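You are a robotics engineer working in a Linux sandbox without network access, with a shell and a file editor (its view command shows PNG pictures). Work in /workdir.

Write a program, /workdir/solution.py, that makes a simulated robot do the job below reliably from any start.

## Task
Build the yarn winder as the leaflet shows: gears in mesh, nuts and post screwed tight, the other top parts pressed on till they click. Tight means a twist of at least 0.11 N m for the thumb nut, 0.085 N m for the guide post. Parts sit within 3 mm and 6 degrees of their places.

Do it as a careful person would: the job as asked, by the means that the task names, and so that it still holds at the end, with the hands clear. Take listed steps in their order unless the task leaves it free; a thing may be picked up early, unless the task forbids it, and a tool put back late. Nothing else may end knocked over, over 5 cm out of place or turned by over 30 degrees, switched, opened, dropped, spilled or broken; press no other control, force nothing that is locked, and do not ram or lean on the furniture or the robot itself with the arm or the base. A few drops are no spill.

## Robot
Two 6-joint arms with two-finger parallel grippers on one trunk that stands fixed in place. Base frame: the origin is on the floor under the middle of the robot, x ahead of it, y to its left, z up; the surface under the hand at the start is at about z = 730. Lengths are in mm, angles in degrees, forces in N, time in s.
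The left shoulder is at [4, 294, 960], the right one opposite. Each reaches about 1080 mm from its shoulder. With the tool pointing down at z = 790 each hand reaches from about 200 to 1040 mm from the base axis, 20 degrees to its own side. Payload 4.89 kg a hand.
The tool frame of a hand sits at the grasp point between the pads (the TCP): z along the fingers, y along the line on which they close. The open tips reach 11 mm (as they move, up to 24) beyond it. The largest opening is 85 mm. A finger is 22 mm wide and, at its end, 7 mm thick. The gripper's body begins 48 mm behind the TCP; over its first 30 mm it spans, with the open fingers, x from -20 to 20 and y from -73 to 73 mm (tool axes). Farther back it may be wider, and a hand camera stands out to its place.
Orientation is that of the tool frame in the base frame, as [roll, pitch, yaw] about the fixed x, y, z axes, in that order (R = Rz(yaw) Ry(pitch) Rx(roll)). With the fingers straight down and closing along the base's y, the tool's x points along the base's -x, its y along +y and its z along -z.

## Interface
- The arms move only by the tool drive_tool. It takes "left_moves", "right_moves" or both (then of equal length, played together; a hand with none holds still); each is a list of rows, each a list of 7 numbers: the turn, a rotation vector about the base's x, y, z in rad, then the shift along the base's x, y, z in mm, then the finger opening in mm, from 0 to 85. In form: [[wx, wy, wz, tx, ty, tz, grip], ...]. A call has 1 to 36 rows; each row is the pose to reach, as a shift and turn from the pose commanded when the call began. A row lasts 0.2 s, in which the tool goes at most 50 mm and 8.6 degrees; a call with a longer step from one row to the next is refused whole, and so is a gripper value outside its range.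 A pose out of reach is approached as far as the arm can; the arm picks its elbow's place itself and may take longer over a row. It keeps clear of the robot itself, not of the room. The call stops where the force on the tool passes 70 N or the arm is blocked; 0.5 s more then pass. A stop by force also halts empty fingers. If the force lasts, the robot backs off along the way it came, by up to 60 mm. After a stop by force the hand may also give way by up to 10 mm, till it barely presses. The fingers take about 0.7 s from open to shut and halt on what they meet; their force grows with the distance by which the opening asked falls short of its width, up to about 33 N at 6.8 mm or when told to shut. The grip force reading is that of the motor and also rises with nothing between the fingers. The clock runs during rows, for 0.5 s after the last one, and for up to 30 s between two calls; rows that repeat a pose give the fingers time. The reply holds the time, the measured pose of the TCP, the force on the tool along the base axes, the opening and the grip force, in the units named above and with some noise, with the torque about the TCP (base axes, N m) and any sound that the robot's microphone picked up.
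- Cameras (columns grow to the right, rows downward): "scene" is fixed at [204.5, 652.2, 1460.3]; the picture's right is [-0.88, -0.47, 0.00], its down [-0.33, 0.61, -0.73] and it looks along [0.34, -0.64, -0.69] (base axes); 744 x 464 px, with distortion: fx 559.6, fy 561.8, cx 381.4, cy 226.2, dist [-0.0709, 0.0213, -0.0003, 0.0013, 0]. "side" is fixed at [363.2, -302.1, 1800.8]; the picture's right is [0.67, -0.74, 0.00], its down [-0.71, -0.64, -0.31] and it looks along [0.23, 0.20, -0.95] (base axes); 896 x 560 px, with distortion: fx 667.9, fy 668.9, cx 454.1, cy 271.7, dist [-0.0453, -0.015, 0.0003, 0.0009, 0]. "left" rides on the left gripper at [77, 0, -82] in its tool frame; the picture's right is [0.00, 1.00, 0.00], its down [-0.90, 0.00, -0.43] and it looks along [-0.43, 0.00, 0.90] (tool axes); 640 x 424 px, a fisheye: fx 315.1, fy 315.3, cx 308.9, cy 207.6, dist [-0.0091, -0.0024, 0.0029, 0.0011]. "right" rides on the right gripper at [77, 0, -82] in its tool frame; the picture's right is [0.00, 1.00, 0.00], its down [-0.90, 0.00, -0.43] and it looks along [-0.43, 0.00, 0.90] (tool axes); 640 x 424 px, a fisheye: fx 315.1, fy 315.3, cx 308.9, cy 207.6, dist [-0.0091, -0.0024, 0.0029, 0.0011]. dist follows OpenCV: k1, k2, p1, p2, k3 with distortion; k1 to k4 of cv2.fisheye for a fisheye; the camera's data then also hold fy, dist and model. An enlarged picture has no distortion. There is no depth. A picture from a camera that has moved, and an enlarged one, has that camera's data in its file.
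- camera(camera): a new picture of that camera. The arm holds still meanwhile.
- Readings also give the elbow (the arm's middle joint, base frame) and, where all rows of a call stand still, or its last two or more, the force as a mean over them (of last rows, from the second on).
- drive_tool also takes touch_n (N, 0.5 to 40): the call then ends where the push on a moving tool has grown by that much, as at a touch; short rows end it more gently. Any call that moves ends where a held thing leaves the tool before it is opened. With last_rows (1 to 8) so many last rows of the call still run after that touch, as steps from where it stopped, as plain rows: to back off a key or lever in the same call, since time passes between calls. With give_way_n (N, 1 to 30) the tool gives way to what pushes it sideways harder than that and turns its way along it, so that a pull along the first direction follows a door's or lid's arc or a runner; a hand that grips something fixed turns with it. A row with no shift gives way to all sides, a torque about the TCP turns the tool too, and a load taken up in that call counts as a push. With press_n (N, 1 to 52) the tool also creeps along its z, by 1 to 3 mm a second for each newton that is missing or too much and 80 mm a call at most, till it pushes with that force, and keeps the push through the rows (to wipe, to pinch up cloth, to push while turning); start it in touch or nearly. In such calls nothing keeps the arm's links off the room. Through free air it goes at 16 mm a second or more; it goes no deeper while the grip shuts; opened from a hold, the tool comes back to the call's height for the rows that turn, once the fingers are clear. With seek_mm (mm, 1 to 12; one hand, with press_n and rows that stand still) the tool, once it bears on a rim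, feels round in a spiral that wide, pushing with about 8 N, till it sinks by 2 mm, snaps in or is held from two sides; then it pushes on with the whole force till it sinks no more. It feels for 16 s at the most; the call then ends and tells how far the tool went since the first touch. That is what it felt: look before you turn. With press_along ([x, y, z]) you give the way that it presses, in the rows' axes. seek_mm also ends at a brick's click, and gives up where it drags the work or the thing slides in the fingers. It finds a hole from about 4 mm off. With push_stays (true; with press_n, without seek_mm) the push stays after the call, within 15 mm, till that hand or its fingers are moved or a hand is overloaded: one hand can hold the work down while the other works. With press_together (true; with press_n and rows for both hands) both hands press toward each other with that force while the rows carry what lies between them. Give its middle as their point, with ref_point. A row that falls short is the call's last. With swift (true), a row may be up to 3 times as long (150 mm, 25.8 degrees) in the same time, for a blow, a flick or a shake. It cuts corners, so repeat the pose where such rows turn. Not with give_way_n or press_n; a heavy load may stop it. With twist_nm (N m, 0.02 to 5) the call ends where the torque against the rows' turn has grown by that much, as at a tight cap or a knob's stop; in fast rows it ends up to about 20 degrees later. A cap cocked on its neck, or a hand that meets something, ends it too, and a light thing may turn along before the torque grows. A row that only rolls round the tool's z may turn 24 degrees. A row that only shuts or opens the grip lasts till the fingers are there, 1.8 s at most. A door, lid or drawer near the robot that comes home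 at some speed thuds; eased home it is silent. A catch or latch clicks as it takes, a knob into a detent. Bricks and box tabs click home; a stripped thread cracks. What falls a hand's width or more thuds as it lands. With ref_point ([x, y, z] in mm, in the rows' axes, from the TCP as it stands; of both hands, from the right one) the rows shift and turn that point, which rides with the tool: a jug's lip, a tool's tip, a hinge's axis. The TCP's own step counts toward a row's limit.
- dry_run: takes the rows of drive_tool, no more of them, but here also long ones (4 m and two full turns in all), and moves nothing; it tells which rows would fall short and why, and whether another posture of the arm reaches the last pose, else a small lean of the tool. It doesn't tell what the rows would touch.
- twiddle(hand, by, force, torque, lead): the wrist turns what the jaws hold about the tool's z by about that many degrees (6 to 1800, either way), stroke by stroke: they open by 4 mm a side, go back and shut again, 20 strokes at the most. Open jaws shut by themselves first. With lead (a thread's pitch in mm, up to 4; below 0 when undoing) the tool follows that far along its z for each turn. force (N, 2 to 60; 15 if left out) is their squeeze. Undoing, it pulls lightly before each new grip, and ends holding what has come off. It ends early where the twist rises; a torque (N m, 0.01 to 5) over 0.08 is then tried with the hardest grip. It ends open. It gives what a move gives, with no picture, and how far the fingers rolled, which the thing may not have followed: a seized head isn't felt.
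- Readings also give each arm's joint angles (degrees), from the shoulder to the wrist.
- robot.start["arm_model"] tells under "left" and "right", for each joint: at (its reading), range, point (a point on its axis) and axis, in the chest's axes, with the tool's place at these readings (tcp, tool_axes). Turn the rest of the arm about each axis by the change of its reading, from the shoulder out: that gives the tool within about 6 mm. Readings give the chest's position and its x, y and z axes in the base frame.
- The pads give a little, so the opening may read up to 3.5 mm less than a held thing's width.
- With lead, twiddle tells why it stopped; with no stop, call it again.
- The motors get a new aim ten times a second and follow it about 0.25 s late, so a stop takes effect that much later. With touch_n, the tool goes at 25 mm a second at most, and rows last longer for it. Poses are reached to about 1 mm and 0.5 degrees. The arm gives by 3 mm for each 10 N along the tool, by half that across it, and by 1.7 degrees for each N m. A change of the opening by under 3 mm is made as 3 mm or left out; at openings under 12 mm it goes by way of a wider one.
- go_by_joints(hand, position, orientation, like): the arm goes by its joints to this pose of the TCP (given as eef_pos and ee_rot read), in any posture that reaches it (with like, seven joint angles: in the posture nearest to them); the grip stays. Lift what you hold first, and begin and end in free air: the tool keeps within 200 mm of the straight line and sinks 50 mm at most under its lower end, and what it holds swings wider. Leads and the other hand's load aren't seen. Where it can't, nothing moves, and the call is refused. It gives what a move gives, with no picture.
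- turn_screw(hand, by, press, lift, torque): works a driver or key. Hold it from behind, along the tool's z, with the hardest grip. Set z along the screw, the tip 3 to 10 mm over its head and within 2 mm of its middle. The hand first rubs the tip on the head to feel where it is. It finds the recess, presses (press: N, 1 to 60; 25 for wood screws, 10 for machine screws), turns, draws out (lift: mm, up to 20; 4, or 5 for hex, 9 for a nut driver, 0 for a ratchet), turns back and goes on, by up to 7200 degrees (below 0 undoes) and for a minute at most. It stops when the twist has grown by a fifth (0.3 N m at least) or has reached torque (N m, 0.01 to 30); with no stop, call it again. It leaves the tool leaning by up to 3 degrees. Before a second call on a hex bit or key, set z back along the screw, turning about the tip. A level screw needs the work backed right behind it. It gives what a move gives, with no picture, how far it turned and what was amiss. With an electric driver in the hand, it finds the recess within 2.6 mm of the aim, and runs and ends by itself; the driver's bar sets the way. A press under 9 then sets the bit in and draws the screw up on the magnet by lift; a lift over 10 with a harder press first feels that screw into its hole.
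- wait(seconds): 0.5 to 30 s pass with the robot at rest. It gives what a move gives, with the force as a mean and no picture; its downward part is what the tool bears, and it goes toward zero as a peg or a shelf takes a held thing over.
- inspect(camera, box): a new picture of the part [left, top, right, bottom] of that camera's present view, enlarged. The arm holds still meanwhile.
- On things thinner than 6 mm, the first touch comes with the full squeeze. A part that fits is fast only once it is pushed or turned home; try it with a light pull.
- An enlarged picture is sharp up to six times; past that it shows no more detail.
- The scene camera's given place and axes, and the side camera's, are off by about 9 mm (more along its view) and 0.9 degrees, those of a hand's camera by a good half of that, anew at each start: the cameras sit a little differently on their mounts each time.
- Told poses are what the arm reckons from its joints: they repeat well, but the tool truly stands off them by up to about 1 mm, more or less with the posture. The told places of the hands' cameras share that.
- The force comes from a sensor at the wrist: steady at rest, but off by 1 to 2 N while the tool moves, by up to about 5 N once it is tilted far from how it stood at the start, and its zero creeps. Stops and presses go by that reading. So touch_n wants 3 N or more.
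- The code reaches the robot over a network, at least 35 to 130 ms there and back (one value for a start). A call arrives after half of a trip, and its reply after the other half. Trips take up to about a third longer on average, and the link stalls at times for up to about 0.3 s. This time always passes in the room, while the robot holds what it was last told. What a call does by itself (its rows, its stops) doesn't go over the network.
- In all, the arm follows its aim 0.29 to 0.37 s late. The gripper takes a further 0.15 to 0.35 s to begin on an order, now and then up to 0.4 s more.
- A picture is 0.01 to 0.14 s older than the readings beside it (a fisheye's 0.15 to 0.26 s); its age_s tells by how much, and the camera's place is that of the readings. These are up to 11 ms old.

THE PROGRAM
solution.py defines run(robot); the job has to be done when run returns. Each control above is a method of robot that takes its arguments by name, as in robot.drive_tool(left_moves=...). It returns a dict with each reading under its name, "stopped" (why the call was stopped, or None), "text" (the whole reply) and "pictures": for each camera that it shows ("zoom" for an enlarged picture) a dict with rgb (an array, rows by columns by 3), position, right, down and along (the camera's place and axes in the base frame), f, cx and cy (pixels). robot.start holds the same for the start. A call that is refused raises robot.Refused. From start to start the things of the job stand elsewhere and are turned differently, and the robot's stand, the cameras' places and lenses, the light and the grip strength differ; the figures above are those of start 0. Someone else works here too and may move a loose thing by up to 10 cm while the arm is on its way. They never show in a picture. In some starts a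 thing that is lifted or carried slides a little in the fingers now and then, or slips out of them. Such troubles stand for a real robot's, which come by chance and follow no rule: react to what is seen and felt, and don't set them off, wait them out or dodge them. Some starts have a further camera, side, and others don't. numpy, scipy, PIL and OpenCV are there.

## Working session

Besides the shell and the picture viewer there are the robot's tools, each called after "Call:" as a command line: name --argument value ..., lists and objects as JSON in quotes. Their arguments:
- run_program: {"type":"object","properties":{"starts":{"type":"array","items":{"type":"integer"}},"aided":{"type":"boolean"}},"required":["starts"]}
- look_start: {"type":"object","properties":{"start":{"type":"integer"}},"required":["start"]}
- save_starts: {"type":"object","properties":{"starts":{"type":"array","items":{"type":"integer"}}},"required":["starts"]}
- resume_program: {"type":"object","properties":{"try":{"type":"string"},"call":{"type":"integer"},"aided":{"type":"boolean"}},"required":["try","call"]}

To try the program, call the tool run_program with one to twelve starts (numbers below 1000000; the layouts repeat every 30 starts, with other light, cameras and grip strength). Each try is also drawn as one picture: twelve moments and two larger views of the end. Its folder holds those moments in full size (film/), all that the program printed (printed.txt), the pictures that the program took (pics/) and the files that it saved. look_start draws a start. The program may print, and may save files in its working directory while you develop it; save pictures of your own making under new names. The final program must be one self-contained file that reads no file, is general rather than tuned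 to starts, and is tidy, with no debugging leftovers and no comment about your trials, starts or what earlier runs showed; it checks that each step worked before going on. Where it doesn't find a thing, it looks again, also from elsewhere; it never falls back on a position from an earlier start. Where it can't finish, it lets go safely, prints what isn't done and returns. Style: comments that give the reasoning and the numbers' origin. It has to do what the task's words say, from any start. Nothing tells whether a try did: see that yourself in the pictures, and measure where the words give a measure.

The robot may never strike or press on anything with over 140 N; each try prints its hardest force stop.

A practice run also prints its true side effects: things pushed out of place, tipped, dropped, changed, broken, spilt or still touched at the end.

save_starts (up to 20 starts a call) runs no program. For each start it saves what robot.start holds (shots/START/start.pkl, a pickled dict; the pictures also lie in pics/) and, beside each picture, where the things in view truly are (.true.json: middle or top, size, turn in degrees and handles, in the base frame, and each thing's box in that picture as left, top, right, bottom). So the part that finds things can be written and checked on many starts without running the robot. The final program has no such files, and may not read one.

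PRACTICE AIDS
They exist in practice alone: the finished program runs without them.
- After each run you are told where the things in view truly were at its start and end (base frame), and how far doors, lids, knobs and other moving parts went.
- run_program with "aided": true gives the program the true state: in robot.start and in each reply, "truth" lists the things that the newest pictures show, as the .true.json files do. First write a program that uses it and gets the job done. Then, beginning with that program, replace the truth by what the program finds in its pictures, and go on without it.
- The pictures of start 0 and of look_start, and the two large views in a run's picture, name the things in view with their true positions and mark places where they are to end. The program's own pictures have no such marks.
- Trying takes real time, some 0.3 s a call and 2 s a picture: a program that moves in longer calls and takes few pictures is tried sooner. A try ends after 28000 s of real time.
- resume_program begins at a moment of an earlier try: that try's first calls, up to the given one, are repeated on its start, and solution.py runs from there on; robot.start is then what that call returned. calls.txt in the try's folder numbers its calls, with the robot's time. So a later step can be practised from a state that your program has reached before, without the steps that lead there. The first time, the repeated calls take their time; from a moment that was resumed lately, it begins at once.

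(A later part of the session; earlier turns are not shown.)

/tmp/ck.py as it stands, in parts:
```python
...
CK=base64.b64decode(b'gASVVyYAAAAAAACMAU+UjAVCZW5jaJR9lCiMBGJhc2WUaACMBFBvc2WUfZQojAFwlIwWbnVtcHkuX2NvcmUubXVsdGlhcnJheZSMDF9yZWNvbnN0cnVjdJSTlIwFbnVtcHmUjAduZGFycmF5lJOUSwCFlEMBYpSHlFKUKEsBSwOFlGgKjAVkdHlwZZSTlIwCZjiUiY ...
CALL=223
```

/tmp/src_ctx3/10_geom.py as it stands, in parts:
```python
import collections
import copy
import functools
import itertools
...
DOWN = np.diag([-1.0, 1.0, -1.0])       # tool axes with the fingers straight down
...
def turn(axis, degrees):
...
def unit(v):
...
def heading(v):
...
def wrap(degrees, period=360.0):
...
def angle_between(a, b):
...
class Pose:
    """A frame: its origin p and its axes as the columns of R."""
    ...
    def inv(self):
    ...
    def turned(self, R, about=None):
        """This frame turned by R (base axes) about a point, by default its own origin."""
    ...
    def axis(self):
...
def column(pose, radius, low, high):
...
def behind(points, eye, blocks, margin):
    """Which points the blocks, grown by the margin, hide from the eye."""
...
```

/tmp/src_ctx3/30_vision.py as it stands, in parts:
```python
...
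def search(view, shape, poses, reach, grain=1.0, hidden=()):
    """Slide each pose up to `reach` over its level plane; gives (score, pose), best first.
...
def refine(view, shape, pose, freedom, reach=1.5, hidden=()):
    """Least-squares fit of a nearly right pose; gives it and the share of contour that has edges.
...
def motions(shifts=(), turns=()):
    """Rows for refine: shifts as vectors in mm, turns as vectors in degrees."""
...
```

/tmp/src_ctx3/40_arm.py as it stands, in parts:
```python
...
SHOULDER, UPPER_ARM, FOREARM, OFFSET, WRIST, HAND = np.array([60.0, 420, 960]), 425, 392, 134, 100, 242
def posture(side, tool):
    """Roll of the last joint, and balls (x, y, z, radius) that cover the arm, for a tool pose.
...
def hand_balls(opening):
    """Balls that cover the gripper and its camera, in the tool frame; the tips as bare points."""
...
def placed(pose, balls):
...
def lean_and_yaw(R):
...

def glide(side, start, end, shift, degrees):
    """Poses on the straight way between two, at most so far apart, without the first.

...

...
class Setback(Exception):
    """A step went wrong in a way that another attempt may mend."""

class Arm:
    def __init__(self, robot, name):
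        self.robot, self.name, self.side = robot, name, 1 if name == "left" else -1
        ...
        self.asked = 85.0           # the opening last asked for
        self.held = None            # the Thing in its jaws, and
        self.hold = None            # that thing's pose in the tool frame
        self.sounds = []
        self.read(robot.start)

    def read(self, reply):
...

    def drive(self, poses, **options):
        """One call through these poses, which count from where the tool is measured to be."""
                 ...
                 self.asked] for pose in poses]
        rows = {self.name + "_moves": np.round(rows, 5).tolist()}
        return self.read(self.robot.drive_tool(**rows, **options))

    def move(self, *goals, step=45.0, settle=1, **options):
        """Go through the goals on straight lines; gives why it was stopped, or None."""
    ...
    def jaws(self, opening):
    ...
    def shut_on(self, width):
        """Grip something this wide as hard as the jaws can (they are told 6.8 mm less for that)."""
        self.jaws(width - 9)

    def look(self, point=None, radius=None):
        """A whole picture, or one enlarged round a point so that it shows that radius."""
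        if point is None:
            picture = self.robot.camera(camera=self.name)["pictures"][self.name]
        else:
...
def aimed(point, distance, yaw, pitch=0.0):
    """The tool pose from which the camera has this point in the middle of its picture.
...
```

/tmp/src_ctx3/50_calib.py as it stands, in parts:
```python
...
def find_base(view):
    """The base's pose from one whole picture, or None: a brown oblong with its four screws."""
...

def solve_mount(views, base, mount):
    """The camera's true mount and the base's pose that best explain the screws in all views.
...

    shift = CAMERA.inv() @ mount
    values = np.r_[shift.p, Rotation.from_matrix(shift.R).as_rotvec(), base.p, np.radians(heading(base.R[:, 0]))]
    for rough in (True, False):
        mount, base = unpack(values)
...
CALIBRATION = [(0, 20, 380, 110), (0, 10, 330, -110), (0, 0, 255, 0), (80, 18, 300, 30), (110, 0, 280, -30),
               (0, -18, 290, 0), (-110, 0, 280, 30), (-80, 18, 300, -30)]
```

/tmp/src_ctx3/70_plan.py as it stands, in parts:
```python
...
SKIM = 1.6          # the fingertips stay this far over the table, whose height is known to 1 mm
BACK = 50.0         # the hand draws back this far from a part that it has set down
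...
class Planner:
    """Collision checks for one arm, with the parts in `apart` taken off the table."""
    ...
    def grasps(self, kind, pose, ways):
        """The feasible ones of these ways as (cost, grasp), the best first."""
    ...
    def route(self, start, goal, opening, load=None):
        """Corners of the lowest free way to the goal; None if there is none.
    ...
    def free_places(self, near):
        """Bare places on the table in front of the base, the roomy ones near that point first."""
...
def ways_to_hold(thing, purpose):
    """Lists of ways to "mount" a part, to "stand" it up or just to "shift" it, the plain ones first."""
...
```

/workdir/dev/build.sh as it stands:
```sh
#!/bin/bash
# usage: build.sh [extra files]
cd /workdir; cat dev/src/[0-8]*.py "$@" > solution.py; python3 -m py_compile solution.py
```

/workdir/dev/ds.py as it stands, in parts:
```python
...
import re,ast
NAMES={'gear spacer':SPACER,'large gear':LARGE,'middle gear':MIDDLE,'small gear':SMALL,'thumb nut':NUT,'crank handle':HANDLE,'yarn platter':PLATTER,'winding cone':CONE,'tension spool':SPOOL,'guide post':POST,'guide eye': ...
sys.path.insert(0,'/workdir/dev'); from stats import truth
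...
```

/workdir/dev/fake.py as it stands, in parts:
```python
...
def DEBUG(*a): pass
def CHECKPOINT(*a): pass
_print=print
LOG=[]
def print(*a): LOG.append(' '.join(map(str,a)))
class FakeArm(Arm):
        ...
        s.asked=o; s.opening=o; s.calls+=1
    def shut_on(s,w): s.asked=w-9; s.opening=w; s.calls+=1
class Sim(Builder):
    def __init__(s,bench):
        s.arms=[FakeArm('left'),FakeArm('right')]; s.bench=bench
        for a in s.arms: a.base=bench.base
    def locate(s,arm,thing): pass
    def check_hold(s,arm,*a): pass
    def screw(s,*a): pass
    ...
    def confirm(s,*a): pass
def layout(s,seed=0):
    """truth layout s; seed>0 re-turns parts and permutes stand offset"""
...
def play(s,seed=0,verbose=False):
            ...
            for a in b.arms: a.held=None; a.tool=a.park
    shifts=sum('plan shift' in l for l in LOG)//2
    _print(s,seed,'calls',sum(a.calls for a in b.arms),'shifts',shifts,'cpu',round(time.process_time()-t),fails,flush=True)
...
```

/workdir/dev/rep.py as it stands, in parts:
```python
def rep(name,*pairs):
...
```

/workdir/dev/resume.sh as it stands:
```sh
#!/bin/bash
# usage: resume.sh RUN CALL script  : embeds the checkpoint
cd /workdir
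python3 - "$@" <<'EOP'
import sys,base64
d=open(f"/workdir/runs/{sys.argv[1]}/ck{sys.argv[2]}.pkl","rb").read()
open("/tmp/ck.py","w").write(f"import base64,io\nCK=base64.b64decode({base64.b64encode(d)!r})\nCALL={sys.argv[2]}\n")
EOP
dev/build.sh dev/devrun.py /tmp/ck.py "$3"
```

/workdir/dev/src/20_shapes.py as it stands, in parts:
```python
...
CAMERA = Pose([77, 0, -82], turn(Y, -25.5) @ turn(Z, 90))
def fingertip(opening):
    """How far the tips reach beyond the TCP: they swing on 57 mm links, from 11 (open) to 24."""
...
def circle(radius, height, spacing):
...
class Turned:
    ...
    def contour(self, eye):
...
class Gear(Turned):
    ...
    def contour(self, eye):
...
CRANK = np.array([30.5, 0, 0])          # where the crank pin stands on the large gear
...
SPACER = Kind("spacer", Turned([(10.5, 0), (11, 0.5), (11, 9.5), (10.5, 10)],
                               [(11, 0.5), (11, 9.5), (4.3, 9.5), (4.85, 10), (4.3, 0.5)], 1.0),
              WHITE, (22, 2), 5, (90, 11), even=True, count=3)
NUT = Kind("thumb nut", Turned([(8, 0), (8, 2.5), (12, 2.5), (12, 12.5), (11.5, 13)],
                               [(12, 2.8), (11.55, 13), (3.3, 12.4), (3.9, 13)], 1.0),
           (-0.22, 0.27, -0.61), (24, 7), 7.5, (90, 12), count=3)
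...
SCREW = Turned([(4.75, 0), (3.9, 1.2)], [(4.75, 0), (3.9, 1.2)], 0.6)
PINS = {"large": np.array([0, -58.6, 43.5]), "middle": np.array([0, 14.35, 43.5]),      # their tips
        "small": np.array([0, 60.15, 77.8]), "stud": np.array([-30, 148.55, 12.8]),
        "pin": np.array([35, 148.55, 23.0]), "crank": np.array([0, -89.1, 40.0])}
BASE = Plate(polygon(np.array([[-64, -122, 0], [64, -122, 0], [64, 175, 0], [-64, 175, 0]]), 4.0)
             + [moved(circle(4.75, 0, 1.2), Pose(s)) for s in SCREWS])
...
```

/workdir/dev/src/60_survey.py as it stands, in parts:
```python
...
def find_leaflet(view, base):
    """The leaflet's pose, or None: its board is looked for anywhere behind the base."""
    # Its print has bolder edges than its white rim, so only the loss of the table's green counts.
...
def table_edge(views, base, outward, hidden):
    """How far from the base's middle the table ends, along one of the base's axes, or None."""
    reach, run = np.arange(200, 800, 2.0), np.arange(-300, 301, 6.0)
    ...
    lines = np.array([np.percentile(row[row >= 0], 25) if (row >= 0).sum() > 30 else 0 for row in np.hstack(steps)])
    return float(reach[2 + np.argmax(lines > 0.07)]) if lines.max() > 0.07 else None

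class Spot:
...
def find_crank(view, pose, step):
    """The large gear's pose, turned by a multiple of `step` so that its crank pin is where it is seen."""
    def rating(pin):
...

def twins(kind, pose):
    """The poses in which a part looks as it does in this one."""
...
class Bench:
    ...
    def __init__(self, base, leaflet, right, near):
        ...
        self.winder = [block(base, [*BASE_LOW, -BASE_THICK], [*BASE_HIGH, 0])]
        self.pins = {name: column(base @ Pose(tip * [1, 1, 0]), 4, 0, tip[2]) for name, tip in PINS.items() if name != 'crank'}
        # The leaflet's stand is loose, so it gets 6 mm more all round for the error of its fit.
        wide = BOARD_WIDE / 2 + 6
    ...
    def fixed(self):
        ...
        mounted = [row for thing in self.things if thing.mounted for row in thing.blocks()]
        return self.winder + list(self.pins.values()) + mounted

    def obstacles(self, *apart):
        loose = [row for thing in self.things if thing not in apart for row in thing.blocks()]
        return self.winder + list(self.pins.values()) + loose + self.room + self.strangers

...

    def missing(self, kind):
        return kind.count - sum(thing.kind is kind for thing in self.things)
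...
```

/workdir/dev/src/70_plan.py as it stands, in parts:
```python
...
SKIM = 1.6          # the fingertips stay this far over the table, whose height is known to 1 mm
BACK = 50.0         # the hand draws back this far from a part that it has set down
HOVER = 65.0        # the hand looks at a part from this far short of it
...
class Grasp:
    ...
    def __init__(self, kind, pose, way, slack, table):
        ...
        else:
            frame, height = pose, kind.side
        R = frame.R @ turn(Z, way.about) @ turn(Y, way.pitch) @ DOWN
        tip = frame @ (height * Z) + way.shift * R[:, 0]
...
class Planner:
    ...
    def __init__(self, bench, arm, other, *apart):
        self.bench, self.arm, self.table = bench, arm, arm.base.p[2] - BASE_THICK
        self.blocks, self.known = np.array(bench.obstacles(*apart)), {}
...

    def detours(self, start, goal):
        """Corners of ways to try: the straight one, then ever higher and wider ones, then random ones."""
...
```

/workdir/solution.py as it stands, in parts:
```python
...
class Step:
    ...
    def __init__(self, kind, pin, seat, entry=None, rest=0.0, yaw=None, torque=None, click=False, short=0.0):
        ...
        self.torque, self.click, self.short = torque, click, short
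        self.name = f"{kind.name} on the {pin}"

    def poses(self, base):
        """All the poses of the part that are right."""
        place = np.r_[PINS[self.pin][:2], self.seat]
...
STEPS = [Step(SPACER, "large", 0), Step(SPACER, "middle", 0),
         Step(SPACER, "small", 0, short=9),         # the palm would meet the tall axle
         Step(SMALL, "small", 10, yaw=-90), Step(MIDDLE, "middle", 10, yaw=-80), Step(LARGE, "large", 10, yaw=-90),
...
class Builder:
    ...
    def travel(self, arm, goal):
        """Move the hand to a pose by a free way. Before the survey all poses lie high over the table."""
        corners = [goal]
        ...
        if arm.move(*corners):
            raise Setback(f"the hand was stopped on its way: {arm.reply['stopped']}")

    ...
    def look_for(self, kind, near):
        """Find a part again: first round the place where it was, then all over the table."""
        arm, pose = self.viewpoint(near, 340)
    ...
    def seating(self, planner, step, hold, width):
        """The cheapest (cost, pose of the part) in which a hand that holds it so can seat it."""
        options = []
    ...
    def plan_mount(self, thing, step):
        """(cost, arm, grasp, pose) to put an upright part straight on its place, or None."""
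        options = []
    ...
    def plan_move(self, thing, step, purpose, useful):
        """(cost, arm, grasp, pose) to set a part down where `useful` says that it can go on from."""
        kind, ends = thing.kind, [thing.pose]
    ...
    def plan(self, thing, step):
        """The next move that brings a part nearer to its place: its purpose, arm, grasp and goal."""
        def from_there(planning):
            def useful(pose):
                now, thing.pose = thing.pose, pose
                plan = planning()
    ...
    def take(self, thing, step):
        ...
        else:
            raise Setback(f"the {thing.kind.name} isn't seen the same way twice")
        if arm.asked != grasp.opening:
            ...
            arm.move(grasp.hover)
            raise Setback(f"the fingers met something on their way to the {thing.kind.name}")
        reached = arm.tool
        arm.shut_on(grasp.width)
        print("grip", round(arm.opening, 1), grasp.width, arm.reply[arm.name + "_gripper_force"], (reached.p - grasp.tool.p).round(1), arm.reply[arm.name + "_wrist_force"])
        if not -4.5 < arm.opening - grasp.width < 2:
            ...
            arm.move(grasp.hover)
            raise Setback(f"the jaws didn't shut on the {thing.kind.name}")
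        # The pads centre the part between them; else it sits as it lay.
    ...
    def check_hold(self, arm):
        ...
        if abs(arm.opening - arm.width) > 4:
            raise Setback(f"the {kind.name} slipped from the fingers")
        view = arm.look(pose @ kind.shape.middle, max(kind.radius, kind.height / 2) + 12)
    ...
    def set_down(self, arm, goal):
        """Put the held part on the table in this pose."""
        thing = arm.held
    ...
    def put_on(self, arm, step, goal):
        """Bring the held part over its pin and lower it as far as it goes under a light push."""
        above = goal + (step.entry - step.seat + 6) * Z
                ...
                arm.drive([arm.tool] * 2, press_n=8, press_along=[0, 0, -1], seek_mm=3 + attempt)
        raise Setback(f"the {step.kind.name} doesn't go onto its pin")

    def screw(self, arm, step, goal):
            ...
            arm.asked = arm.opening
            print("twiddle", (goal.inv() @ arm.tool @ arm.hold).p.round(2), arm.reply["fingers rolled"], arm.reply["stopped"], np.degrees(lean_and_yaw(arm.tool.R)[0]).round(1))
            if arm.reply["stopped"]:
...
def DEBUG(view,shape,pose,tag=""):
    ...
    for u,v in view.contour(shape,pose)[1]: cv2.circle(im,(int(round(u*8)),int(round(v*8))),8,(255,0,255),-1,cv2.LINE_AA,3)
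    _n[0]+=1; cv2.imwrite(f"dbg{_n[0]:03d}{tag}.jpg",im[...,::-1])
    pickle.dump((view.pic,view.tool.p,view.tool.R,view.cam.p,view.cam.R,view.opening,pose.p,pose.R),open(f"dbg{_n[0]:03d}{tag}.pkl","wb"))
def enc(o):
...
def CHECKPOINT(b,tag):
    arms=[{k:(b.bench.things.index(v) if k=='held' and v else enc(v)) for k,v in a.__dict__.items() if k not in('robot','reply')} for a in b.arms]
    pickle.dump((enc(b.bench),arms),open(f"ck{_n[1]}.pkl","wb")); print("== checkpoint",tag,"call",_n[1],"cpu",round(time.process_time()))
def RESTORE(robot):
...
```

```bash
cd /workdir && cat > dev/src/80_build.py <<'E'
# ---------------------------------------------------------------------------------------------
# The job
# ---------------------------------------------------------------------------------------------
class Step:
    """One part's place on the base; heights are those of its underside over the base's top.

    seat: where it is home. entry: where it meets its pin, by default that pin's tip.
    rest: how far over the seat its thread or catch stops it. short: how far over it the hand stops.
    yaw: its turn, where that matters. torque: for a screwed part. click: for a pressed one."""

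    def __init__(self, kind, pin, seat, entry=None, rest=0, short=0, yaw=None, torque=None, click=False):
        self.kind, self.pin, self.place = kind, pin, np.r_[PINS[pin][:2], seat]
        self.length = (entry or PINS[pin][2]) - seat        # of its way down the pin
        self.rest, self.short, self.yaw, self.torque, self.click = rest + short, short, yaw, torque, click
        self.name = f"{kind.name} on the {pin}"

    def poses(self, base):
        """All the poses of the part that are right."""
        if self.yaw is None:
            return [base @ Pose(self.place, turn(Z, a)) for a in range(0, 360, 15)]
        return twins(self.kind, base @ Pose(self.place, turn(Z, self.yaw)))


# The leaflet's steps in its order. It shows the crank pointing outward, which puts a tooth of the
# large gear on the line of the axles; the middle gear then needs a gap there, and the small a tooth.
# The seats follow from the parts' heights and from the shoulders on the axles.
STEPS = [Step(SPACER, "right axle", 0), Step(SPACER, "middle axle", 0),
         Step(SPACER, "tall axle", 0, short=9),         # the palm would meet the axle's tip
         Step(SMALL, "tall axle", 10, yaw=-90), Step(MIDDLE, "middle axle", 10, yaw=-80),
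         Step(LARGE, "right axle", 10, yaw=-90),
         Step(NUT, "middle axle", 33.3, rest=6, torque=0.11), Step(NUT, "right axle", 33.3, rest=6, torque=0.11),
         Step(PLATTER, "tall axle", 50, rest=2, click=True),
         Step(NUT, "tall axle", 67.5, rest=6, torque=0.11),
         Step(POST, "front stud", 0, rest=4, torque=0.085),
         Step(SPOOL, "rear pin", 0, rest=3, click=True),
         Step(EYE, "front stud", 71, 81, rest=3, yaw=90, click=True),
         Step(CONE, "tall axle", 54, 80, rest=3, click=True),
         Step(HANDLE, "crank pin", 20, rest=3, click=True)]

# Where the survey's pictures are taken from: the tool's place in the base's frame, and its pitch.
STATIONS = {"left": [(-190, 50, 15), (-190, 310, 15), (60, 340, 0)],
            "right": [(-190, -260, 15), (60, -280, 0), (60, 10, 0)]}
ATTEMPTS = 12       # setbacks that one step may meet before the job is given up


class Builder:
    def __init__(self, robot):
        self.arms = [Arm(robot, "left"), Arm(robot, "right")]
        self.bench = None
        self.lost = []          # parts that have gone from where they were last known
        self.chance = np.random.default_rng(0)
        self.spread = 0.0       # how far the places to look from are varied, once a look has failed

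    def other(self, arm):
        return self.arms[arm is self.arms[0]]

    def planner(self, arm, *apart):
        return Planner(self.bench, arm, self.other(arm), *apart, arm.held)

    # -- Moving ---------------------------------------------------------------------------------
    def park(self, arm):
        if np.linalg.norm(arm.tool.p - arm.park.p) > 5:
            self.travel(arm, arm.park)

    def travel(self, arm, goal):
        """Move the hand to a pose by a free way. Before the survey all poses lie high over the table."""
        corners = [goal]
        if self.bench:
            load = placed(arm.hold, Thing(arm.held.kind, Pose([0, 0, 0])).balls()) if arm.held else None
            corners = self.planner(arm).route(arm.tool, goal, arm.opening, load)
        if corners is None:
            raise Setback("there is no free way for the hand")
        if arm.move(*corners):
            raise Setback(f"the hand was stopped on its way: {arm.reply['stopped']}")

    def go(self, arm, goal):
        self.park(self.other(arm))
        self.travel(arm, goal)

    def effort(self, arm, pose):
        return np.linalg.norm(arm.tool.p - pose.p) / 1000 + np.linalg.norm(arm.tool.R - pose.R) / 10

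    # -- Getting to know the bench --------------------------------------------------------------
    def elsewhere(self):
        """A shift for a place to look from: aside, back or up, never toward the leaflet."""
        x, y, z = self.chance.uniform(-1, 1, 3) * self.spread
        return np.array([-abs(x), y, abs(z) / 2])

    def find_winder(self):
        """The base's rough pose, from where the left hand is or else from places along the table."""
        arm = self.arms[0]
        for y in (None, -100, 100, -250, 250):
            if y is not None:
                self.go(arm, Pose([520, y, 1080] + self.elsewhere(), turn(Y, 15) @ DOWN))
            base = find_base(arm.look())
            if base:
                return base
        raise Setback("the winder's base isn't to be seen")

    def calibrate(self, arm, base):
        centre, views = base @ [-15, 10, 0], []
        inward = unit((SHOULDER * [1, arm.side, 1] - centre) * [1, 1, 0])
        for yaw, pitch, distance, shift in CALIBRATION:
            aim = centre + shift * Y + self.elsewhere() / 2
            poses = [aimed(aim + back * inward, distance, yaw, pitch) for back in (0, 40, 80, 120)]
            for pose in [pose for pose in poses if posture(arm.side, pose)][:1]:
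                self.go(arm, pose)
                views.append(arm.look(centre, 175))
        mount, base, scatter, count = solve_mount(views, base)
        print("cal", arm.name, (CAMERA.inv() @ mount).p.round(1), base.p.round(1), round(heading(base.R[:, 0]), 2), round(scatter, 2), count)  # dev
        if scatter > 0.5 or count < 14:
            raise Setback(f"the {arm.name} camera's pictures of the base don't agree")
        arm.mount, arm.base = mount, base

    def overview(self, arm):
        views = []
        for x, y, pitch in STATIONS[arm.name]:
            place = arm.base @ [x, y, 290] + self.elsewhere()
            poses = [Pose(place - back * X, turn(Y, pitch - back / 10) @ DOWN) for back in (0, 50, 100, 150)]
            for pose in [pose for pose in poses if posture(arm.side, pose)][:1]:
                self.go(arm, pose)
                views.append(arm.look())
        return views

    def survey(self):
        """Calibrate both cameras on the base, and find the leaflet, the table's edges and the parts."""
        base, views = self.find_winder(), []
        for arm in self.arms:
            if arm.base is None:
                self.calibrate(arm, base)
            views += self.overview(arm)
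        base = self.arms[0].base
        leaflet = find_leaflet(views[-1], base) or find_leaflet(views[0], base)
        if leaflet is None:
            raise Setback("the leaflet isn't to be seen")
        unbounded = Bench(base, leaflet, 2000, 2000)
        edges = [table_edge(views, base, way, unbounded.room[:3] + unbounded.winder) for way in (-Y, -X)]
        self.bench = Bench(base, leaflet, *edges)
        self.bench.note_strangers(self.bench.take_stock(views))
        print("stock", edges, [k.name for k in KINDS if self.bench.missing(k)], [(t.kind.name, t.middle.round().tolist(), bool(t.upright)) for t in self.bench.things])  # dev

    def viewpoint(self, point, distance):
        """Bring an open hand to where its camera looks down on a point; gives the arm."""
        options, screens = [], self.bench.room + self.bench.fixed()
        for arm in self.arms:
            planner = self.planner(arm)
            for yaw, pitch in itertools.product(range(-150, 181, 30), (20, 5, -10, -22)):
                pose = aimed(point, distance, yaw, pitch)
                if not behind(point[None] + 5 * Z, (pose @ CAMERA).p, screens, 8)[0]:
                    cost = planner.cost([pose], 85) + abs(pitch - 20) / 25 + self.effort(arm, pose)
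                    options.append((cost + self.chance.uniform(0, self.spread / 50), arm, pose))
        cost, arm, pose = min(options, key=lambda item: item[0], default=(np.inf, None, None))
        if cost == np.inf:
            raise Setback("there is no place to look from")
        self.go(arm, pose)
        if arm.asked < 85:
            arm.jaws(85)
        return arm

    def lose(self, thing, why):
        """Strike a part from the stock, so that it will be looked for."""
        self.bench.things.remove(thing)
        self.lost.append(thing)
        raise Setback(f"the {thing.kind.name} {why}")

    def locate(self, arm, thing):
        """Measure a loose part from where the hand is."""
        kind, before = thing.kind, thing.pose
        view = arm.look(thing.middle, max(kind.radius, kind.height / 2) + 24)
        hidden = self.bench.fixed() + self.bench.room
        pose = fit_resting(view, kind, np.r_[thing.middle[:2], arm.table], 14, hidden)
        score = likeness(view, kind, pose, hidden) or 0
        print("locate", kind.name, arm.name, (pose @ kind.shape.middle).round(1), round(score, 2), TRUTH(kind, pose))  # dev
        if score < 0.3:
            DEBUG(view, kind.shape, pose, "lost")  # dev
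            self.lose(thing, "isn't where it was")
        thing.pose = min(twins(kind, pose), key=lambda twin: np.linalg.norm(twin.R - before.R))
        change, sight = thing.middle - before @ kind.shape.middle, unit(thing.middle - view.cam.p) * [1, 1, 0]
        if not thing.upright and np.linalg.norm(change) < 5:
            # The more a view slants, the less it tells of distance: there the earlier look stands.
            thing.pose = thing.pose + -(change @ sight) * sight

    def look_for(self, kind, near):
        """Find a part again: first round the place where it was, then all over the table."""
        for arm in self.arms:
            arm.jaws(85)
        with contextlib.suppress(Setback):
            self.bench.take_stock([self.viewpoint(np.r_[near[:2], self.bench.table + 110], 240).look()])
        if self.bench.missing(kind):
            views = [view for arm in self.arms for view in self.overview(arm)]
            self.bench.things = [thing for thing in self.bench.things if thing.mounted]
            self.bench.strangers = []
            self.bench.note_strangers(self.bench.take_stock(views))
        print("looked for", kind.name, [k.name for k in KINDS if self.bench.missing(k)], [t.middle.round().tolist() for t in self.bench.things if t.kind is kind])  # dev

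    # -- Choosing what to do with a part --------------------------------------------------------
    def seating(self, planner, step, hold, width):
        """The cheapest (cost, pose of the part) in which a hand that holds it so can seat it."""
        options = []
        for pose in step.poses(planner.arm.base):
            tool = pose @ hold.inv()
            key = round(heading(tool.R[:, 0]) / 3)
            if key not in planner.known:
                rises = np.linspace(step.short, step.length + 8, 4)
                planner.known[key] = planner.cost([tool + rise * Z for rise in rises], width + 10)
            options.append((planner.known[key], pose))
        return min(options, key=lambda item: item[0])

    def plan_mount(self, thing, step):
        """(cost, arm, grasp, pose) to put an upright part straight on its place, or None."""
        options = []
        for arm in self.arms:
            planner = self.planner(arm, thing)
            for cost, grasp in planner.grasps(thing.kind, thing.pose, ways_to_hold(thing, "mount")[0]):
                more, pose = self.seating(planner, step, grasp.hold, grasp.width)
                turning = np.linalg.norm((pose @ grasp.hold.inv()).R - grasp.tool.R) / 10
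                options.append((cost + more + turning + self.effort(arm, grasp.hover), arm, grasp, pose))
        return min((o for o in options if o[0] < np.inf), key=lambda item: item[0], default=None)

    def plan_move(self, thing, purpose, useful):
        """(cost, arm, grasp, pose) to set a part down where `useful` says that it can go on from."""
        ends = twins(thing.kind, thing.pose) if thing.kind.even and purpose == "stand" else [thing.pose]
        for ways in ways_to_hold(thing, purpose):
            options = []
            for arm, pose in itertools.product(self.arms, ends):
                planner = self.planner(arm, thing)
                options += [(cost + 3 * (grasp.tool.axis[2] + 1) + self.effort(arm, grasp.hover), planner, grasp)
                            for cost, grasp in planner.grasps(thing.kind, pose, ways)]
            for cost, planner, grasp in sorted(options, key=lambda item: item[0])[:6]:
                for place in planner.free_places((thing.middle + self.bench.base.p) / 2)[:12]:
                    start = Pose(place) if purpose == "stand" else thing.pose + (place - thing.middle) * [1, 1, 0]
                    targets = [start.turned(turn(Z, yaw), place) for yaw in range(0, 360, 20)]
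                    rated = [(planner.setting_down(grasp, target), target) for target in targets]
                    for more, target in sorted(rated, key=lambda item: item[0])[:8]:
                        if more < 6 and useful(target):
                            return cost + more, planner.arm, grasp, target
        return None

    def plan(self, thing, step):
        """The next move that brings a part nearer to its place: its purpose, arm, grasp and goal.

        An upright part is mounted, a lying one is first stood up on the table, and one that
        can't be taken as that needs is first shifted to a better place."""
        def from_there(planning):
            def useful(pose):
                now, thing.pose = thing.pose, pose
                plan = planning()
                thing.pose = now
                return plan is not None and plan[0] < 7
            return useful

        def mount():
            return self.plan_mount(thing, step)

        def stand():
            return self.plan_move(thing, "stand", from_there(mount))

        purpose, direct = ("mount", mount) if thing.upright else ("stand", stand)
        plan = direct()
        if plan is None:
            purpose, plan = "shift", self.plan_move(thing, "shift", from_there(direct))
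        if plan is None:
            self.lose(thing, "can't be taken where it lies")
        return purpose, *plan[1:]

    # -- Handling -------------------------------------------------------------------------------
    def approach(self, thing, step):
        """Bring a hand to just short of a part and measure the part from there; gives the plan."""
        if not (thing.upright and thing.kind.even):
            self.locate(self.viewpoint(thing.middle, 215), thing)
        for _ in range(3):
            purpose, arm, planned, goal = self.plan(thing, step)
            print("plan", purpose, arm.name, tuple(planned.way), round(planned.opening), goal.p.round())  # dev
            thing.pose = planned.tool @ planned.hold
            arm.jaws(planned.opening)
            self.go(arm, planned.hover)
            self.locate(arm, thing)
            for _, grasp in self.planner(arm, thing).grasps(thing.kind, thing.pose, [planned.way]):
                if np.linalg.norm(grasp.tool.p - planned.tool.p) < 8 and np.linalg.norm(grasp.tool.R - planned.tool.R) < 0.3:
                    return purpose, arm, grasp, goal
        raise Setback(f"the {thing.kind.name} isn't seen the same way twice")

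    def pick_up(self, arm, thing, grasp):
        if arm.asked != grasp.opening:
            arm.jaws(grasp.opening)
        arm.move(grasp.hover, grasp.tool + -30 * grasp.tool.axis, settle=0)
        if arm.move(grasp.tool, touch_n=6) and np.linalg.norm(arm.tool.p - grasp.tool.p) > 2.5:
            arm.move(grasp.hover)
            raise Setback(f"the fingers met something on their way to the {thing.kind.name}")
        reached = arm.tool
        gripped = arm.shut_on(grasp.width)
        print("grip", round(arm.opening, 1), round(grasp.width, 1), arm.reply[arm.name + "_gripper_force"], (reached.p - grasp.tool.p).round(1), arm.reply[arm.name + "_wrist_force"])  # dev
        if not gripped:
            arm.jaws(grasp.opening)
            arm.move(grasp.hover)
            raise Setback(f"the jaws didn't shut on the {thing.kind.name}")
        # The pads centre the part between them; else it sits as it lay.
        hold = reached.inv() @ thing.pose
        arm.held, arm.hold = thing, hold + (grasp.hold.p[1] - hold.p[1]) * Y
        arm.move(arm.tool + 14 * Z)
        self.check_hold(arm)

    def check_hold(self, arm):
        """See how the part sits in the jaws now, as it may have slid or be gone; gives whether it is seen."""
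        thing, kind = arm.held, arm.held.kind
        if arm.width - arm.opening > 4:
            thing.pose, arm.held = arm.tool @ arm.hold, None
            self.lose(thing, "slipped from the fingers")
        view = arm.look(arm.tool @ arm.hold @ kind.shape.middle, max(kind.radius, kind.height / 2) + 14)
        pose, support = fit_held(view, kind, view.tool @ arm.hold)
        HOLD(arm, view, pose, support)  # dev
        if support < 0.25:
            return False
        # Across the pads their own centring is surer than the picture.
        arm.hold = view.tool.inv() @ pose
        arm.hold = arm.hold + -(arm.hold @ kind.shape.middle)[1] * Y
        return True

    def set_down(self, arm, goal):
        """Put the held part on the table in this pose."""
        thing = arm.held
        self.go(arm, (goal + 20 * Z) @ arm.hold.inv())
        self.check_hold(arm)
        tool = goal @ arm.hold.inv()
        arm.move(tool + 14 * Z, settle=0)
        arm.move(tool + -10 * Z, step=3, touch_n=3.5)
        print("set down", (arm.tool.p - tool.p).round(1), arm.reply["stopped"] is not None, arm.reply[arm.name + "_wrist_force"])  # dev
        thing.pose, arm.held = goal, None
        arm.jaws(arm.width + 14)
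        arm.move(arm.tool + -BACK * arm.tool.axis)

    # -- Putting together -----------------------------------------------------------------------
    def put_on(self, arm, step, goal):
        """Bring the held part over its pin and lower it as far as it goes under a light push."""
        above = goal + (step.length + 8) * Z
        self.go(arm, above @ arm.hold.inv())
        for attempt in range(3):
            if not self.check_hold(arm):
                raise Setback(f"the {step.kind.name} sits askew in the fingers")
            arm.sounds.clear()
            arm.move(above @ arm.hold.inv())
            if self.lower(arm, step, goal, 3 + 2 * attempt):
                return
            arm.move(arm.tool + (step.length + 8 - arm.height_over(goal)) * Z, touch_n=25)
            arm.move(above @ arm.hold.inv())
        raise Setback(f"the {step.kind.name} doesn't go onto its pin")

    def lower(self, arm, step, goal, seek):
        """Lower the held part along its pin, feeling for the way where it sticks; gives whether it is down."""
        arm.move(arm.tool + (step.short - 3 - arm.height_over(goal)) * Z, step=4, touch_n=6)
        for attempt in range(3):
            left = arm.height_over(goal)
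            print("put on", step.name, arm.name, (goal.inv() @ arm.tool @ arm.hold).p.round(2), arm.reply["stopped"], arm.reply[arm.name + "_wrist_force"])  # dev
            if left < step.rest + 1.8 or attempt == 2 or arm.width - arm.opening > 4:
                break
            if isinstance(step.kind.shape, Gear) and left < 12:
                # It stands tooth on tooth: rocked by a third of a tooth each way, it drops in.
                angles = 120 / step.kind.shape.teeth * np.sin(np.linspace(0, 2 * np.pi, 25))
                arm.drive([arm.tool.turned(turn(Z, a), goal.p) for a in angles], press_n=5, press_along=[0, 0, -1])
            else:
                arm.drive([arm.tool] * 2, press_n=8, press_along=[0, 0, -1], seek_mm=seek)
        return left < step.rest + 1.8 and arm.width - arm.opening < 4

    def centre(self, arm, step, goal, left):
        """Stand the open hand upright round a part that is on its pin, `left` over its seat."""
        width, height = step.kind.grip
        if arm.asked < width + 6:
            arm.jaws(width + 10)
        arm.move(Pose(goal @ ((left + height + fingertip(width)) * Z), upright(arm.tool.R)), touch_n=8)
        arm.hold = arm.tool.inv() @ (goal + left * Z)

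    def screw(self, arm, step, goal):
        """Turn the part down till it is tight; gives whether it is. The hand ends open."""
        left = arm.height_over(goal)
        if angle_between(arm.tool.axis, -Z) > 1.5 or np.linalg.norm((arm.tool.p - goal.p)[:2]) > 1.2:
            self.centre(arm, step, goal, left)
        for _ in range(6):
            # 1.6 times the twist asked for, as the sensor is noisy; the pitch of M6 is 1 mm.
            reply = arm.call("twiddle", hand=arm.name, by=1800, lead=1.0, torque=1.6 * step.torque)
            arm.asked = arm.opening
            print("twiddle", (goal.inv() @ arm.tool @ arm.hold).p.round(2), reply["fingers rolled"], reply["stopped"], np.degrees(lean_and_yaw(arm.tool.R)[0]).round(1))  # dev
            if "torque asked" in (reply["stopped"] or ""):
                return True
            left = max(0.0, left - abs(reply["fingers rolled"]) / 360)
            self.centre(arm, step, goal, left)
        return False

    def press(self, arm, forces):
        """Press down with these forces in turn until the part clicks; gives whether it has."""
        for force in forces:
            if "snap" not in arm.sounds:
                arm.drive([arm.tool] * 8, press_n=force, press_along=[0, 0, -1])
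                print("press", force, arm.tool.p.round(2), arm.reply["stopped"], arm.reply[arm.name + "_wrist_force"])  # dev
        return "snap" in arm.sounds

    def push(self, arm, step, goal):
        """Press on the part's top with the fingertips, which can't slip as the pads do."""
        kind, start = step.kind, arm.tool
        arm.jaws(max(0, 2 * kind.shape.radii[-1] - 14))         # the 7 mm tips end at its rim
        top = Pose(goal @ ((kind.height + fingertip(arm.asked)) * Z), upright(arm.tool.R))
        arm.move(top + 12 * Z)
        arm.move(top + -2 * Z, step=3, touch_n=5)
        clicked = self.press(arm, (20, 27, 34, 40))             # push fits take 30 N at the most
        arm.move(start)
        arm.jaws(kind.grip[0] + 10)
        return clicked

    def seen_height(self, arm, step, goal):
        """How far over its seat the picture shows a part on its pin; None if it isn't clear."""
        kind = step.kind
        view = arm.look(goal @ kind.shape.middle, max(kind.radius, kind.height / 2) + 16)
        pose, support = fit_mounted(view, kind, goal, min(step.length, 16), self.bench.fixed())
        print("seen", step.name, (goal.inv() @ pose).p.round(2), round(heading((goal.inv() @ pose).R[:, 0]), 1), round(support, 2), TRUTH(kind, pose))  # dev
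        DEBUG(view, kind.shape, pose, "seen")  # dev
        return pose.p[2] - goal.p[2] if support > 0.25 else None

    def fasten(self, arm, step, goal):
        """Screw or press the part home, let go of it, and see that it is down."""
        thing, kind = arm.held, step.kind
        for _ in range(3):
            # The pads begin to slip along a part at 20 N.
            fast = self.screw(arm, step, goal) if step.torque else not step.click or self.press(arm, (14, 19))
            thing.pose, arm.held = goal, None
            arm.jaws(kind.grip[0] + 10)
            arm.move(Pose([*arm.tool.p[:2], goal.p[2] + max(kind.height, step.length) + 42], arm.tool.R))
            if step.click and not fast:
                fast = self.push(arm, step, goal)
            left = self.seen_height(arm, step, goal)
            if fast and (left is None or left < 2.5):
                thing.mounted = True
                return
            self.centre(arm, step, goal, max(step.short, step.rest if left is None else left))
            if not arm.shut_on(kind.grip[0]):
                arm.jaws(kind.grip[0] + 10)
                arm.move(arm.tool + (max(kind.height, step.length) + 20) * Z)
                self.lose(thing, "isn't on its pin")
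            arm.held = thing
            self.lower(arm, step, goal, 2)
        arm.held, thing.mounted = None, True
        arm.jaws(kind.grip[0] + 10)
        arm.move(arm.tool + (max(kind.height, step.length) + 20) * Z)
        raise Failure(f"the {kind.name} is on its pin, but doesn't go home")

    def follow_crank(self, step):
        """The handle's step with the crank pin where it is now: work on the axles turns the gears."""
        gear = next(thing for thing in self.bench.things if thing.kind is LARGE)
        arm = self.viewpoint(gear.middle + 36 * Z, 180)
        view = arm.look(gear.middle, 62)
        gear.pose = refine(view, LARGE.shape, find_crank(view, gear.pose, 3), motions([X, Y], [3 * Z]), 1.0)[0]
        DEBUG(view, LARGE.shape, gear.pose, "crank")  # dev
        step = copy.copy(step)
        step.place = PINS["right axle"] * [1, 1, 0] + arm.base.R.T @ gear.pose.R @ CRANK + step.place[2] * Z
        print("crank", round(heading(gear.pose.R[:, 0]), 1), step.place.round(1), TRUTH(LARGE, gear.pose))  # dev
        return step

    def wind_back(self, arm, goal):
        """With the handle on its pin, turn the crank outward again; gives the handle's new goal."""
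        axle, start = arm.base @ PINS["right axle"], arm.tool
        crank = (goal.p - axle) * [1, 1, 0]
        angle = wrap(heading(arm.base @ PINS["crank pin"] - axle) - heading(crank))
        if abs(angle) > 2:
            angles = np.r_[np.linspace(0, angle, 3 + int(abs(angle) / 6))[1:], angle]
            arm.drive([start + (turn(Z, a) @ crank - crank) for a in angles], touch_n=10)
            print("wound", round(angle, 1), arm.reply["stopped"], arm.reply[arm.name + "_wrist_force"])  # dev
        return goal + (arm.tool.p - start.p) * [1, 1, 0]

    def mount(self, step):
        """Carry out one step of the leaflet."""
        if step.pin == "crank pin":
            step = self.follow_crank(step)
        if not self.bench.loose(step.kind):
            self.look_for(step.kind, self.bench.base.p)
        if not self.bench.loose(step.kind):
            raise Setback(f"no {step.kind.name} is to be seen")
        thing = min(self.bench.loose(step.kind), key=lambda thing: np.linalg.norm(thing.middle - self.bench.base.p))
        for _ in range(5):
            purpose, arm, grasp, goal = self.approach(thing, step)
            self.pick_up(arm, thing, grasp)
            if purpose == "mount":
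                self.put_on(arm, step, goal)
                CHECKPOINT(self, "put")  # dev
                return self.fasten(arm, step, self.wind_back(arm, goal) if step.pin == "crank pin" else goal)
            self.set_down(arm, goal)
        raise Setback(f"the {step.kind.name} doesn't stay standing")

    # -- Setbacks -------------------------------------------------------------------------------
    def free_hands(self):
        """Put back what a hand still holds where it was taken from."""
        for arm in self.arms:
            if arm.held:
                arm.jaws(arm.asked)
                self.check_hold(arm)
                self.set_down(arm, arm.held.pose)

    def persist(self, action, *arguments):
        """Do something; after a setback free the hands, find what is lost and try again."""
        self.spread = 0.0
        for attempt in range(ATTEMPTS):
            try:
                self.free_hands()
                while self.lost:
                    thing = self.lost.pop()
                    self.look_for(thing.kind, thing.middle)
                return action(*arguments)
            except Setback as setback:
                print("SETBACK", setback)  # dev
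                self.spread, reason = min(80.0, 25.0 * attempt), str(setback)
        raise Failure(reason)

    def withdraw(self):
        """Leave the hands empty and well clear of the winder."""
        with contextlib.suppress(Setback):
            self.free_hands()
        for arm in self.arms:
            with contextlib.suppress(Setback):
                if self.bench and not arm.held:
                    self.park(arm)


def run(robot):
    builder, left = Builder(robot), list(STEPS)
    try:
        builder.persist(builder.survey)
        CHECKPOINT(builder, "survey")  # dev
        while left:
            builder.persist(builder.mount, left[0])
            CHECKPOINT(builder, left[0].name)  # dev
            left.pop(0)
        print("The yarn winder is built.")
    except Failure as failure:
        print(f"Stopped because {failure}. Not done: {', '.join(step.name for step in left)}.")
    builder.withdraw()
E
python3 - <<'E'
exec(open('/workdir/dev/rep.py').read())
rep('10_geom.py','import collections\n','import collections\nimport contextlib\n')
rep('20_shapes.py',('PINS = {"large"','BASE = Plate'),'''PINS = {"right axle": np.array([0, -58.6, 43.5]), "middle axle": np.array([0, 14.35, 43.5]),    # their tips
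        "tall axle": np.array([0, 60.15, 77.8]), "front stud": np.array([-30, 148.55, 12.8]),
        "rear pin": np.array([35, 148.55, 23.0]), "crank pin": np.array([0, -89.1, 40.0])}
''')
rep('40_arm.py',
'''def glide(''','''def upright(R):
    """The same tool axes without their lean."""
    return turn(Z, lean_and_yaw(R)[1]) @ DOWN


def glide(''',
'''class Arm:
''','''class Failure(Exception):
    """The job can't be finished."""


class Arm:
''',
'''        self.held = None            # the Thing in its jaws, and
        self.hold = None            # that thing's pose in the tool frame
''','''        self.held = None            # the Thing in its jaws,
        self.hold = None            # that thing's pose in the tool frame, and
        self.width = None           # the opening read as they had shut on it
''',
'''    def drive(self, poses, **options):''','''    def call(self, control, **arguments):
        try:
            return self.read(getattr(self.robot, control)(**arguments))
        except self.robot.Refused as refusal:
            raise Setback(f"{control} was refused: {refusal}") from None

    @property
    def table(self):
        return self.base.p[2] - BASE_THICK

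    def height_over(self, goal):
        """How much higher than this pose the held part is."""
        return (self.tool @ self.hold).p[2] - goal.p[2]

    def drive(self, poses, **options):''',
'''        rows = {self.name + "_moves": np.round(rows, 5).tolist()}
        return self.read(self.robot.drive_tool(**rows, **options))''','''        return self.call("drive_tool", **{self.name + "_moves": np.round(rows, 5).tolist()}, **options)''',
'''        """Grip something this wide as hard as the jaws can (they are told 6.8 mm less for that)."""
        self.jaws(width - 9)''','''        """Grip something this wide as hard as the jaws can; gives whether it is between them.

        The full force takes an order 6.8 mm under the width, and the pads give by up to 3.5 mm."""
        self.jaws(width - 9)
        self.width = self.opening
        return -4.5 < self.opening - width < 2''')
rep('50_calib.py','def solve_mount(views, base, mount):','def solve_mount(views, base):',
'''    shift = CAMERA.inv() @ mount
    values = np.r_[shift.p, Rotation.from_matrix(shift.R).as_rotvec(), base.p, np.radians(heading(base.R[:, 0]))]
''','''    values = np.r_[np.zeros(6), base.p, np.radians(heading(base.R[:, 0]))]
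''')
rep('60_survey.py',
'''along one of the base's axes, or None."""''','''along one of the base's axes; 800 at the most."""''',
'''if lines.max() > 0.07 else None''','''if lines.max() > 0.07 else 800.0''',
'''def twins(''','''def fit_mounted(view, kind, seated, rise, hidden):
    """The pose of a part on its pin, up to `rise` over its seat, and the share of contour seen."""
    period = 360 / kind.shape.teeth if isinstance(kind.shape, Gear) else 40 if kind is EYE else 0
    poses = [seated @ Pose(height * Z, turn(Z, yaw)) for height in np.arange(-1, rise)
             for yaw in np.unique(period * np.linspace(-0.5, 0.5, 9))]
    # The pin sets the part's place to 0.5 mm, so the slant of the view tells its height.
    pose = search(view, kind.shape, poses, 0.3, 0.3, hidden)[0][1]
    pose = Pose([*seated.p[:2], pose.p[2]], pose.R)
    return refine(view, kind.shape, pose, motions([0.2 * X, 0.2 * Y, 2 * Z], [3 * Z] if period else []), 0.8, hidden)


def twins(''',
'''        self.pins = {name: column(base @ Pose(tip * [1, 1, 0]), 4, 0, tip[2]) for name, tip in PINS.items() if name != 'crank'}
''','''        self.pins = [column(base @ Pose(tip * [1, 1, 0]), 4, 0, tip[2])
                     for name, tip in PINS.items() if name != "crank pin"]
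''',
'return self.winder + list(self.pins.values()) + mounted','return self.winder + self.pins + mounted',
'return self.winder + list(self.pins.values()) + loose + self.room','return self.winder + self.pins + loose + self.room',
'''    def missing(self, kind):''','''    def loose(self, kind):
        return [thing for thing in self.things if thing.kind is kind and not thing.mounted]

    def missing(self, kind):''')
rep('70_plan.py',
'''            frame, height = pose, kind.side
''','''            # The part's roll about its own axis is of no account.
            frame = Pose(pose.p, turn(Z, heading(pose.axis)) @ turn(Y, angle_between(pose.axis, Z)))
            height = kind.side
''',
'self.bench, self.arm, self.table = bench, arm, arm.base.p[2] - BASE_THICK','self.bench, self.arm, self.table = bench, arm, arm.table',
'''    def detours(self, start, goal):''','''    def setting_down(self, grasp, pose):
        """The cost of leaving a part, held so, on the table in this pose."""
        tool = pose @ grasp.hold.inv()
        # Fingertips that reach lower than the part touch first, and it drops the last few mm.
        hand = placed(tool, hand_balls(round(grasp.opening)))
        tool = tool + np.clip(self.table + SKIM - (hand[:, 2] - hand[:, 3]).min(), 1, 7) * Z
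        clear = tool + -BACK * tool.axis
        turning = np.linalg.norm(tool.R - grasp.tool.R) / 10
        return self.cost([tool, tool + 25 * Z, clear, clear + 60 * Z], grasp.opening) + turning

    def detours(self, start, goal):''')
E
cat > dev/devrun.py <<'E'
import pickle,time
_n=[0,0]; _truth=[None]
TN={'spacer':'gear spacer','platter':'yarn platter'}
def TRUTH(kind,pose):
    T=_truth[0]
    if not T: return ''
    T=T['things'] if isinstance(T,dict) else T
    c=pose@(kind.shape.middle+(4*Z if kind is LARGE else 0.5*Z if kind is EYE else 0))
    ts=[t for t in T if t['name']==TN.get(kind.name,kind.name)]
    if not ts: return 'T:none'
    t=min(ts,key=lambda t:np.linalg.norm(t['centre']-c))
    return f"T:{(np.array(t['centre'])-c).round(1)} tilt {t['tilt']}/{angle_between(pose.axis,Z):.0f} yaw {t['yaw']}/{heading(pose.R[:,0]):.0f}"
def HOLD(arm,view,fitted,support):
    pose=view.tool@arm.hold; kind=arm.held.kind
    print("hold",kind.name,round(support,2),((fitted@kind.shape.middle-pose@kind.shape.middle)@arm.tool.R).round(2),np.degrees(Rotation.from_matrix(fitted.R@pose.R.T).as_rotvec()@arm.tool.R).round(1),round(arm.opening,1),TRUTH(kind,fitted),'dbg',_n[0]+1)
    DEBUG(view,kind.shape,fitted)
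def DEBUG(view,shape,pose,tag=""):
    im=view.pic['rgb'].copy()
    for u,v in view.contour(shape,pose)[1]: cv2.circle(im,(int(round(u*8)),int(round(v*8))),8,(255,0,255),-1,cv2.LINE_AA,3)
    _n[0]+=1; cv2.imwrite(f"dbg{_n[0]:03d}{tag}.jpg",im[...,::-1])
    pickle.dump((view.pic,view.tool.p,view.tool.R,view.cam.p,view.cam.R,view.opening,pose.p,pose.R),open(f"dbg{_n[0]:03d}{tag}.pkl","wb"))
def enc(o):
    if isinstance(o,Kind): return ('K',o.name)
    if isinstance(o,(Pose,Thing,Bench)): return ('O',type(o).__name__,{k:enc(v) for k,v in o.__dict__.items()})
    if isinstance(o,list): return [enc(v) for v in o]
    return o
def dec(o):
    if isinstance(o,tuple) and len(o) and isinstance(o[0],str):
        if o[0]=='K': return [k for k in KINDS if k.name==o[1]][0]
        if o[0]=='O':
            c=globals()[o[1]]; x=c.__new__(c); x.__dict__.update({k:dec(v) for k,v in o[2].items()}); return x
    if isinstance(o,list): return [dec(v) for v in o]
    return o
def CHECKPOINT(b,tag):
    arms=[{k:(b.bench.things.index(v) if k=='held' and v else enc(v)) for k,v in a.__dict__.items() if k not in('robot','reply')} for a in b.arms]
    pickle.dump((enc(b.bench),arms),open(f"ck{_n[1]}.pkl","wb")); print("== checkpoint",tag,"call",_n[1],"cpu",round(time.process_time()),flush=True)
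def RESTORE(robot):
    b=Builder(Counted(robot)); _n[1]=CALL
    R=b.arms[0].robot; R.start={'pictures':{n:R.camera(camera=n)['pictures'][n] for n in('left','right')}}
    bench,arms=pickle.loads(CK); b.bench=dec(bench)
    if isinstance(b.bench.pins,dict): b.bench.pins=list(b.bench.pins.values())
    for a,d in zip(b.arms,arms):
        for k,v in d.items():
            if k not in('tool','opening'): setattr(a,k,b.bench.things[v] if k=='held' and v is not None else dec(v))
    return b
def GO_ON(b,last=None):
    for step in STEPS[sum(t.mounted for t in b.bench.things):last]:
        b.persist(b.mount,step); CHECKPOINT(b,step.name)
    b.withdraw()
class Counted:
    def __init__(s,r): s._r=r
    def __getattr__(s,k):
        f=getattr(s._r,k)
        if k in('start','Refused'): return f
        def g(**a):
            _n[1]+=1; r=f(**a)
            if r.get('truth') and k in('camera','inspect'): _truth[0]=r['truth']
            if r.get('heard'): print('   [',_n[1],'heard',r['heard'],']')
            if r.get('stopped') and k=='drive_tool' and not('touch_n' in a or 'press_n' in a) or 'left the tool' in (r.get('stopped') or ''): print('   [',_n[1],'stopped',r['stopped'],r['left_eef_pos'],r['right_eef_pos'],']')
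            return r
        return g
def SHOW(r,tag=""):
    print("##",tag,r["text"].replace("\n"," | ")[:900])
def STATE(a,tag=""):
    r=a.reply; print("##",tag,"t",r["clock"],"p",a.tool.p.round(2),"yaw",round(lean_and_yaw(a.tool.R)[1],1),"lean",np.degrees(lean_and_yaw(a.tool.R)[0]).round(1),"F",r[a.name+"_wrist_force"],"T",r[a.name+"_torque"],"open",a.opening,r[a.name+"_gripper_force"],"stop",r["stopped"])
_run=run
def run(robot): _run(Counted(robot))
E
cat > dev/r2.py <<'E'
def run(robot): GO_ON(RESTORE(robot))
E
python3 - <<'E'
s=open('/workdir/dev/fake.py').read()
s=s.replace("def CHECKPOINT(*a): pass","def CHECKPOINT(*a): pass\ndef TRUTH(*a): return ''")
s=s.replace("def shut_on(s,w): s.asked=w-9; s.opening=w; s.calls+=1","def shut_on(s,w): s.asked=w-9; s.opening=s.width=w; s.calls+=1; return True")
s=s.replace("s.arms=[FakeArm('left'),FakeArm('right')]; s.bench=bench","s.arms=[FakeArm('left'),FakeArm('right')]; s.bench=bench; s.lost=[]; s.spread=0; s.chance=np.random.default_rng(0)")
s=s[:s.index("    def check_hold(s,arm")]+'''    def check_hold(s,arm,*a): return True
    def screw(s,*a): return True
    def press(s,*a): return True
    def seen_height(s,*a): return 0
    def follow_crank(s,step): return step
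    def lose(s,thing,why): raise Setback(why)
'''+s[s.index("def layout("):]
s=s.replace("sum('plan shift' in l for l in LOG)//2","sum('plan shift' in l for l in LOG)")
open('/workdir/dev/fake.py','w').write(s)
E
dev/build.sh dev/devrun.py && time python3 dev/fake.py "[0,17]" "[0]"
```

```text
0 0 calls 296 shifts 3 cpu 12 []
17 0 calls 305 shifts 3 cpu 13 []
real	0m25.811s
user	0m25.825s
sys	0m0.084s
```

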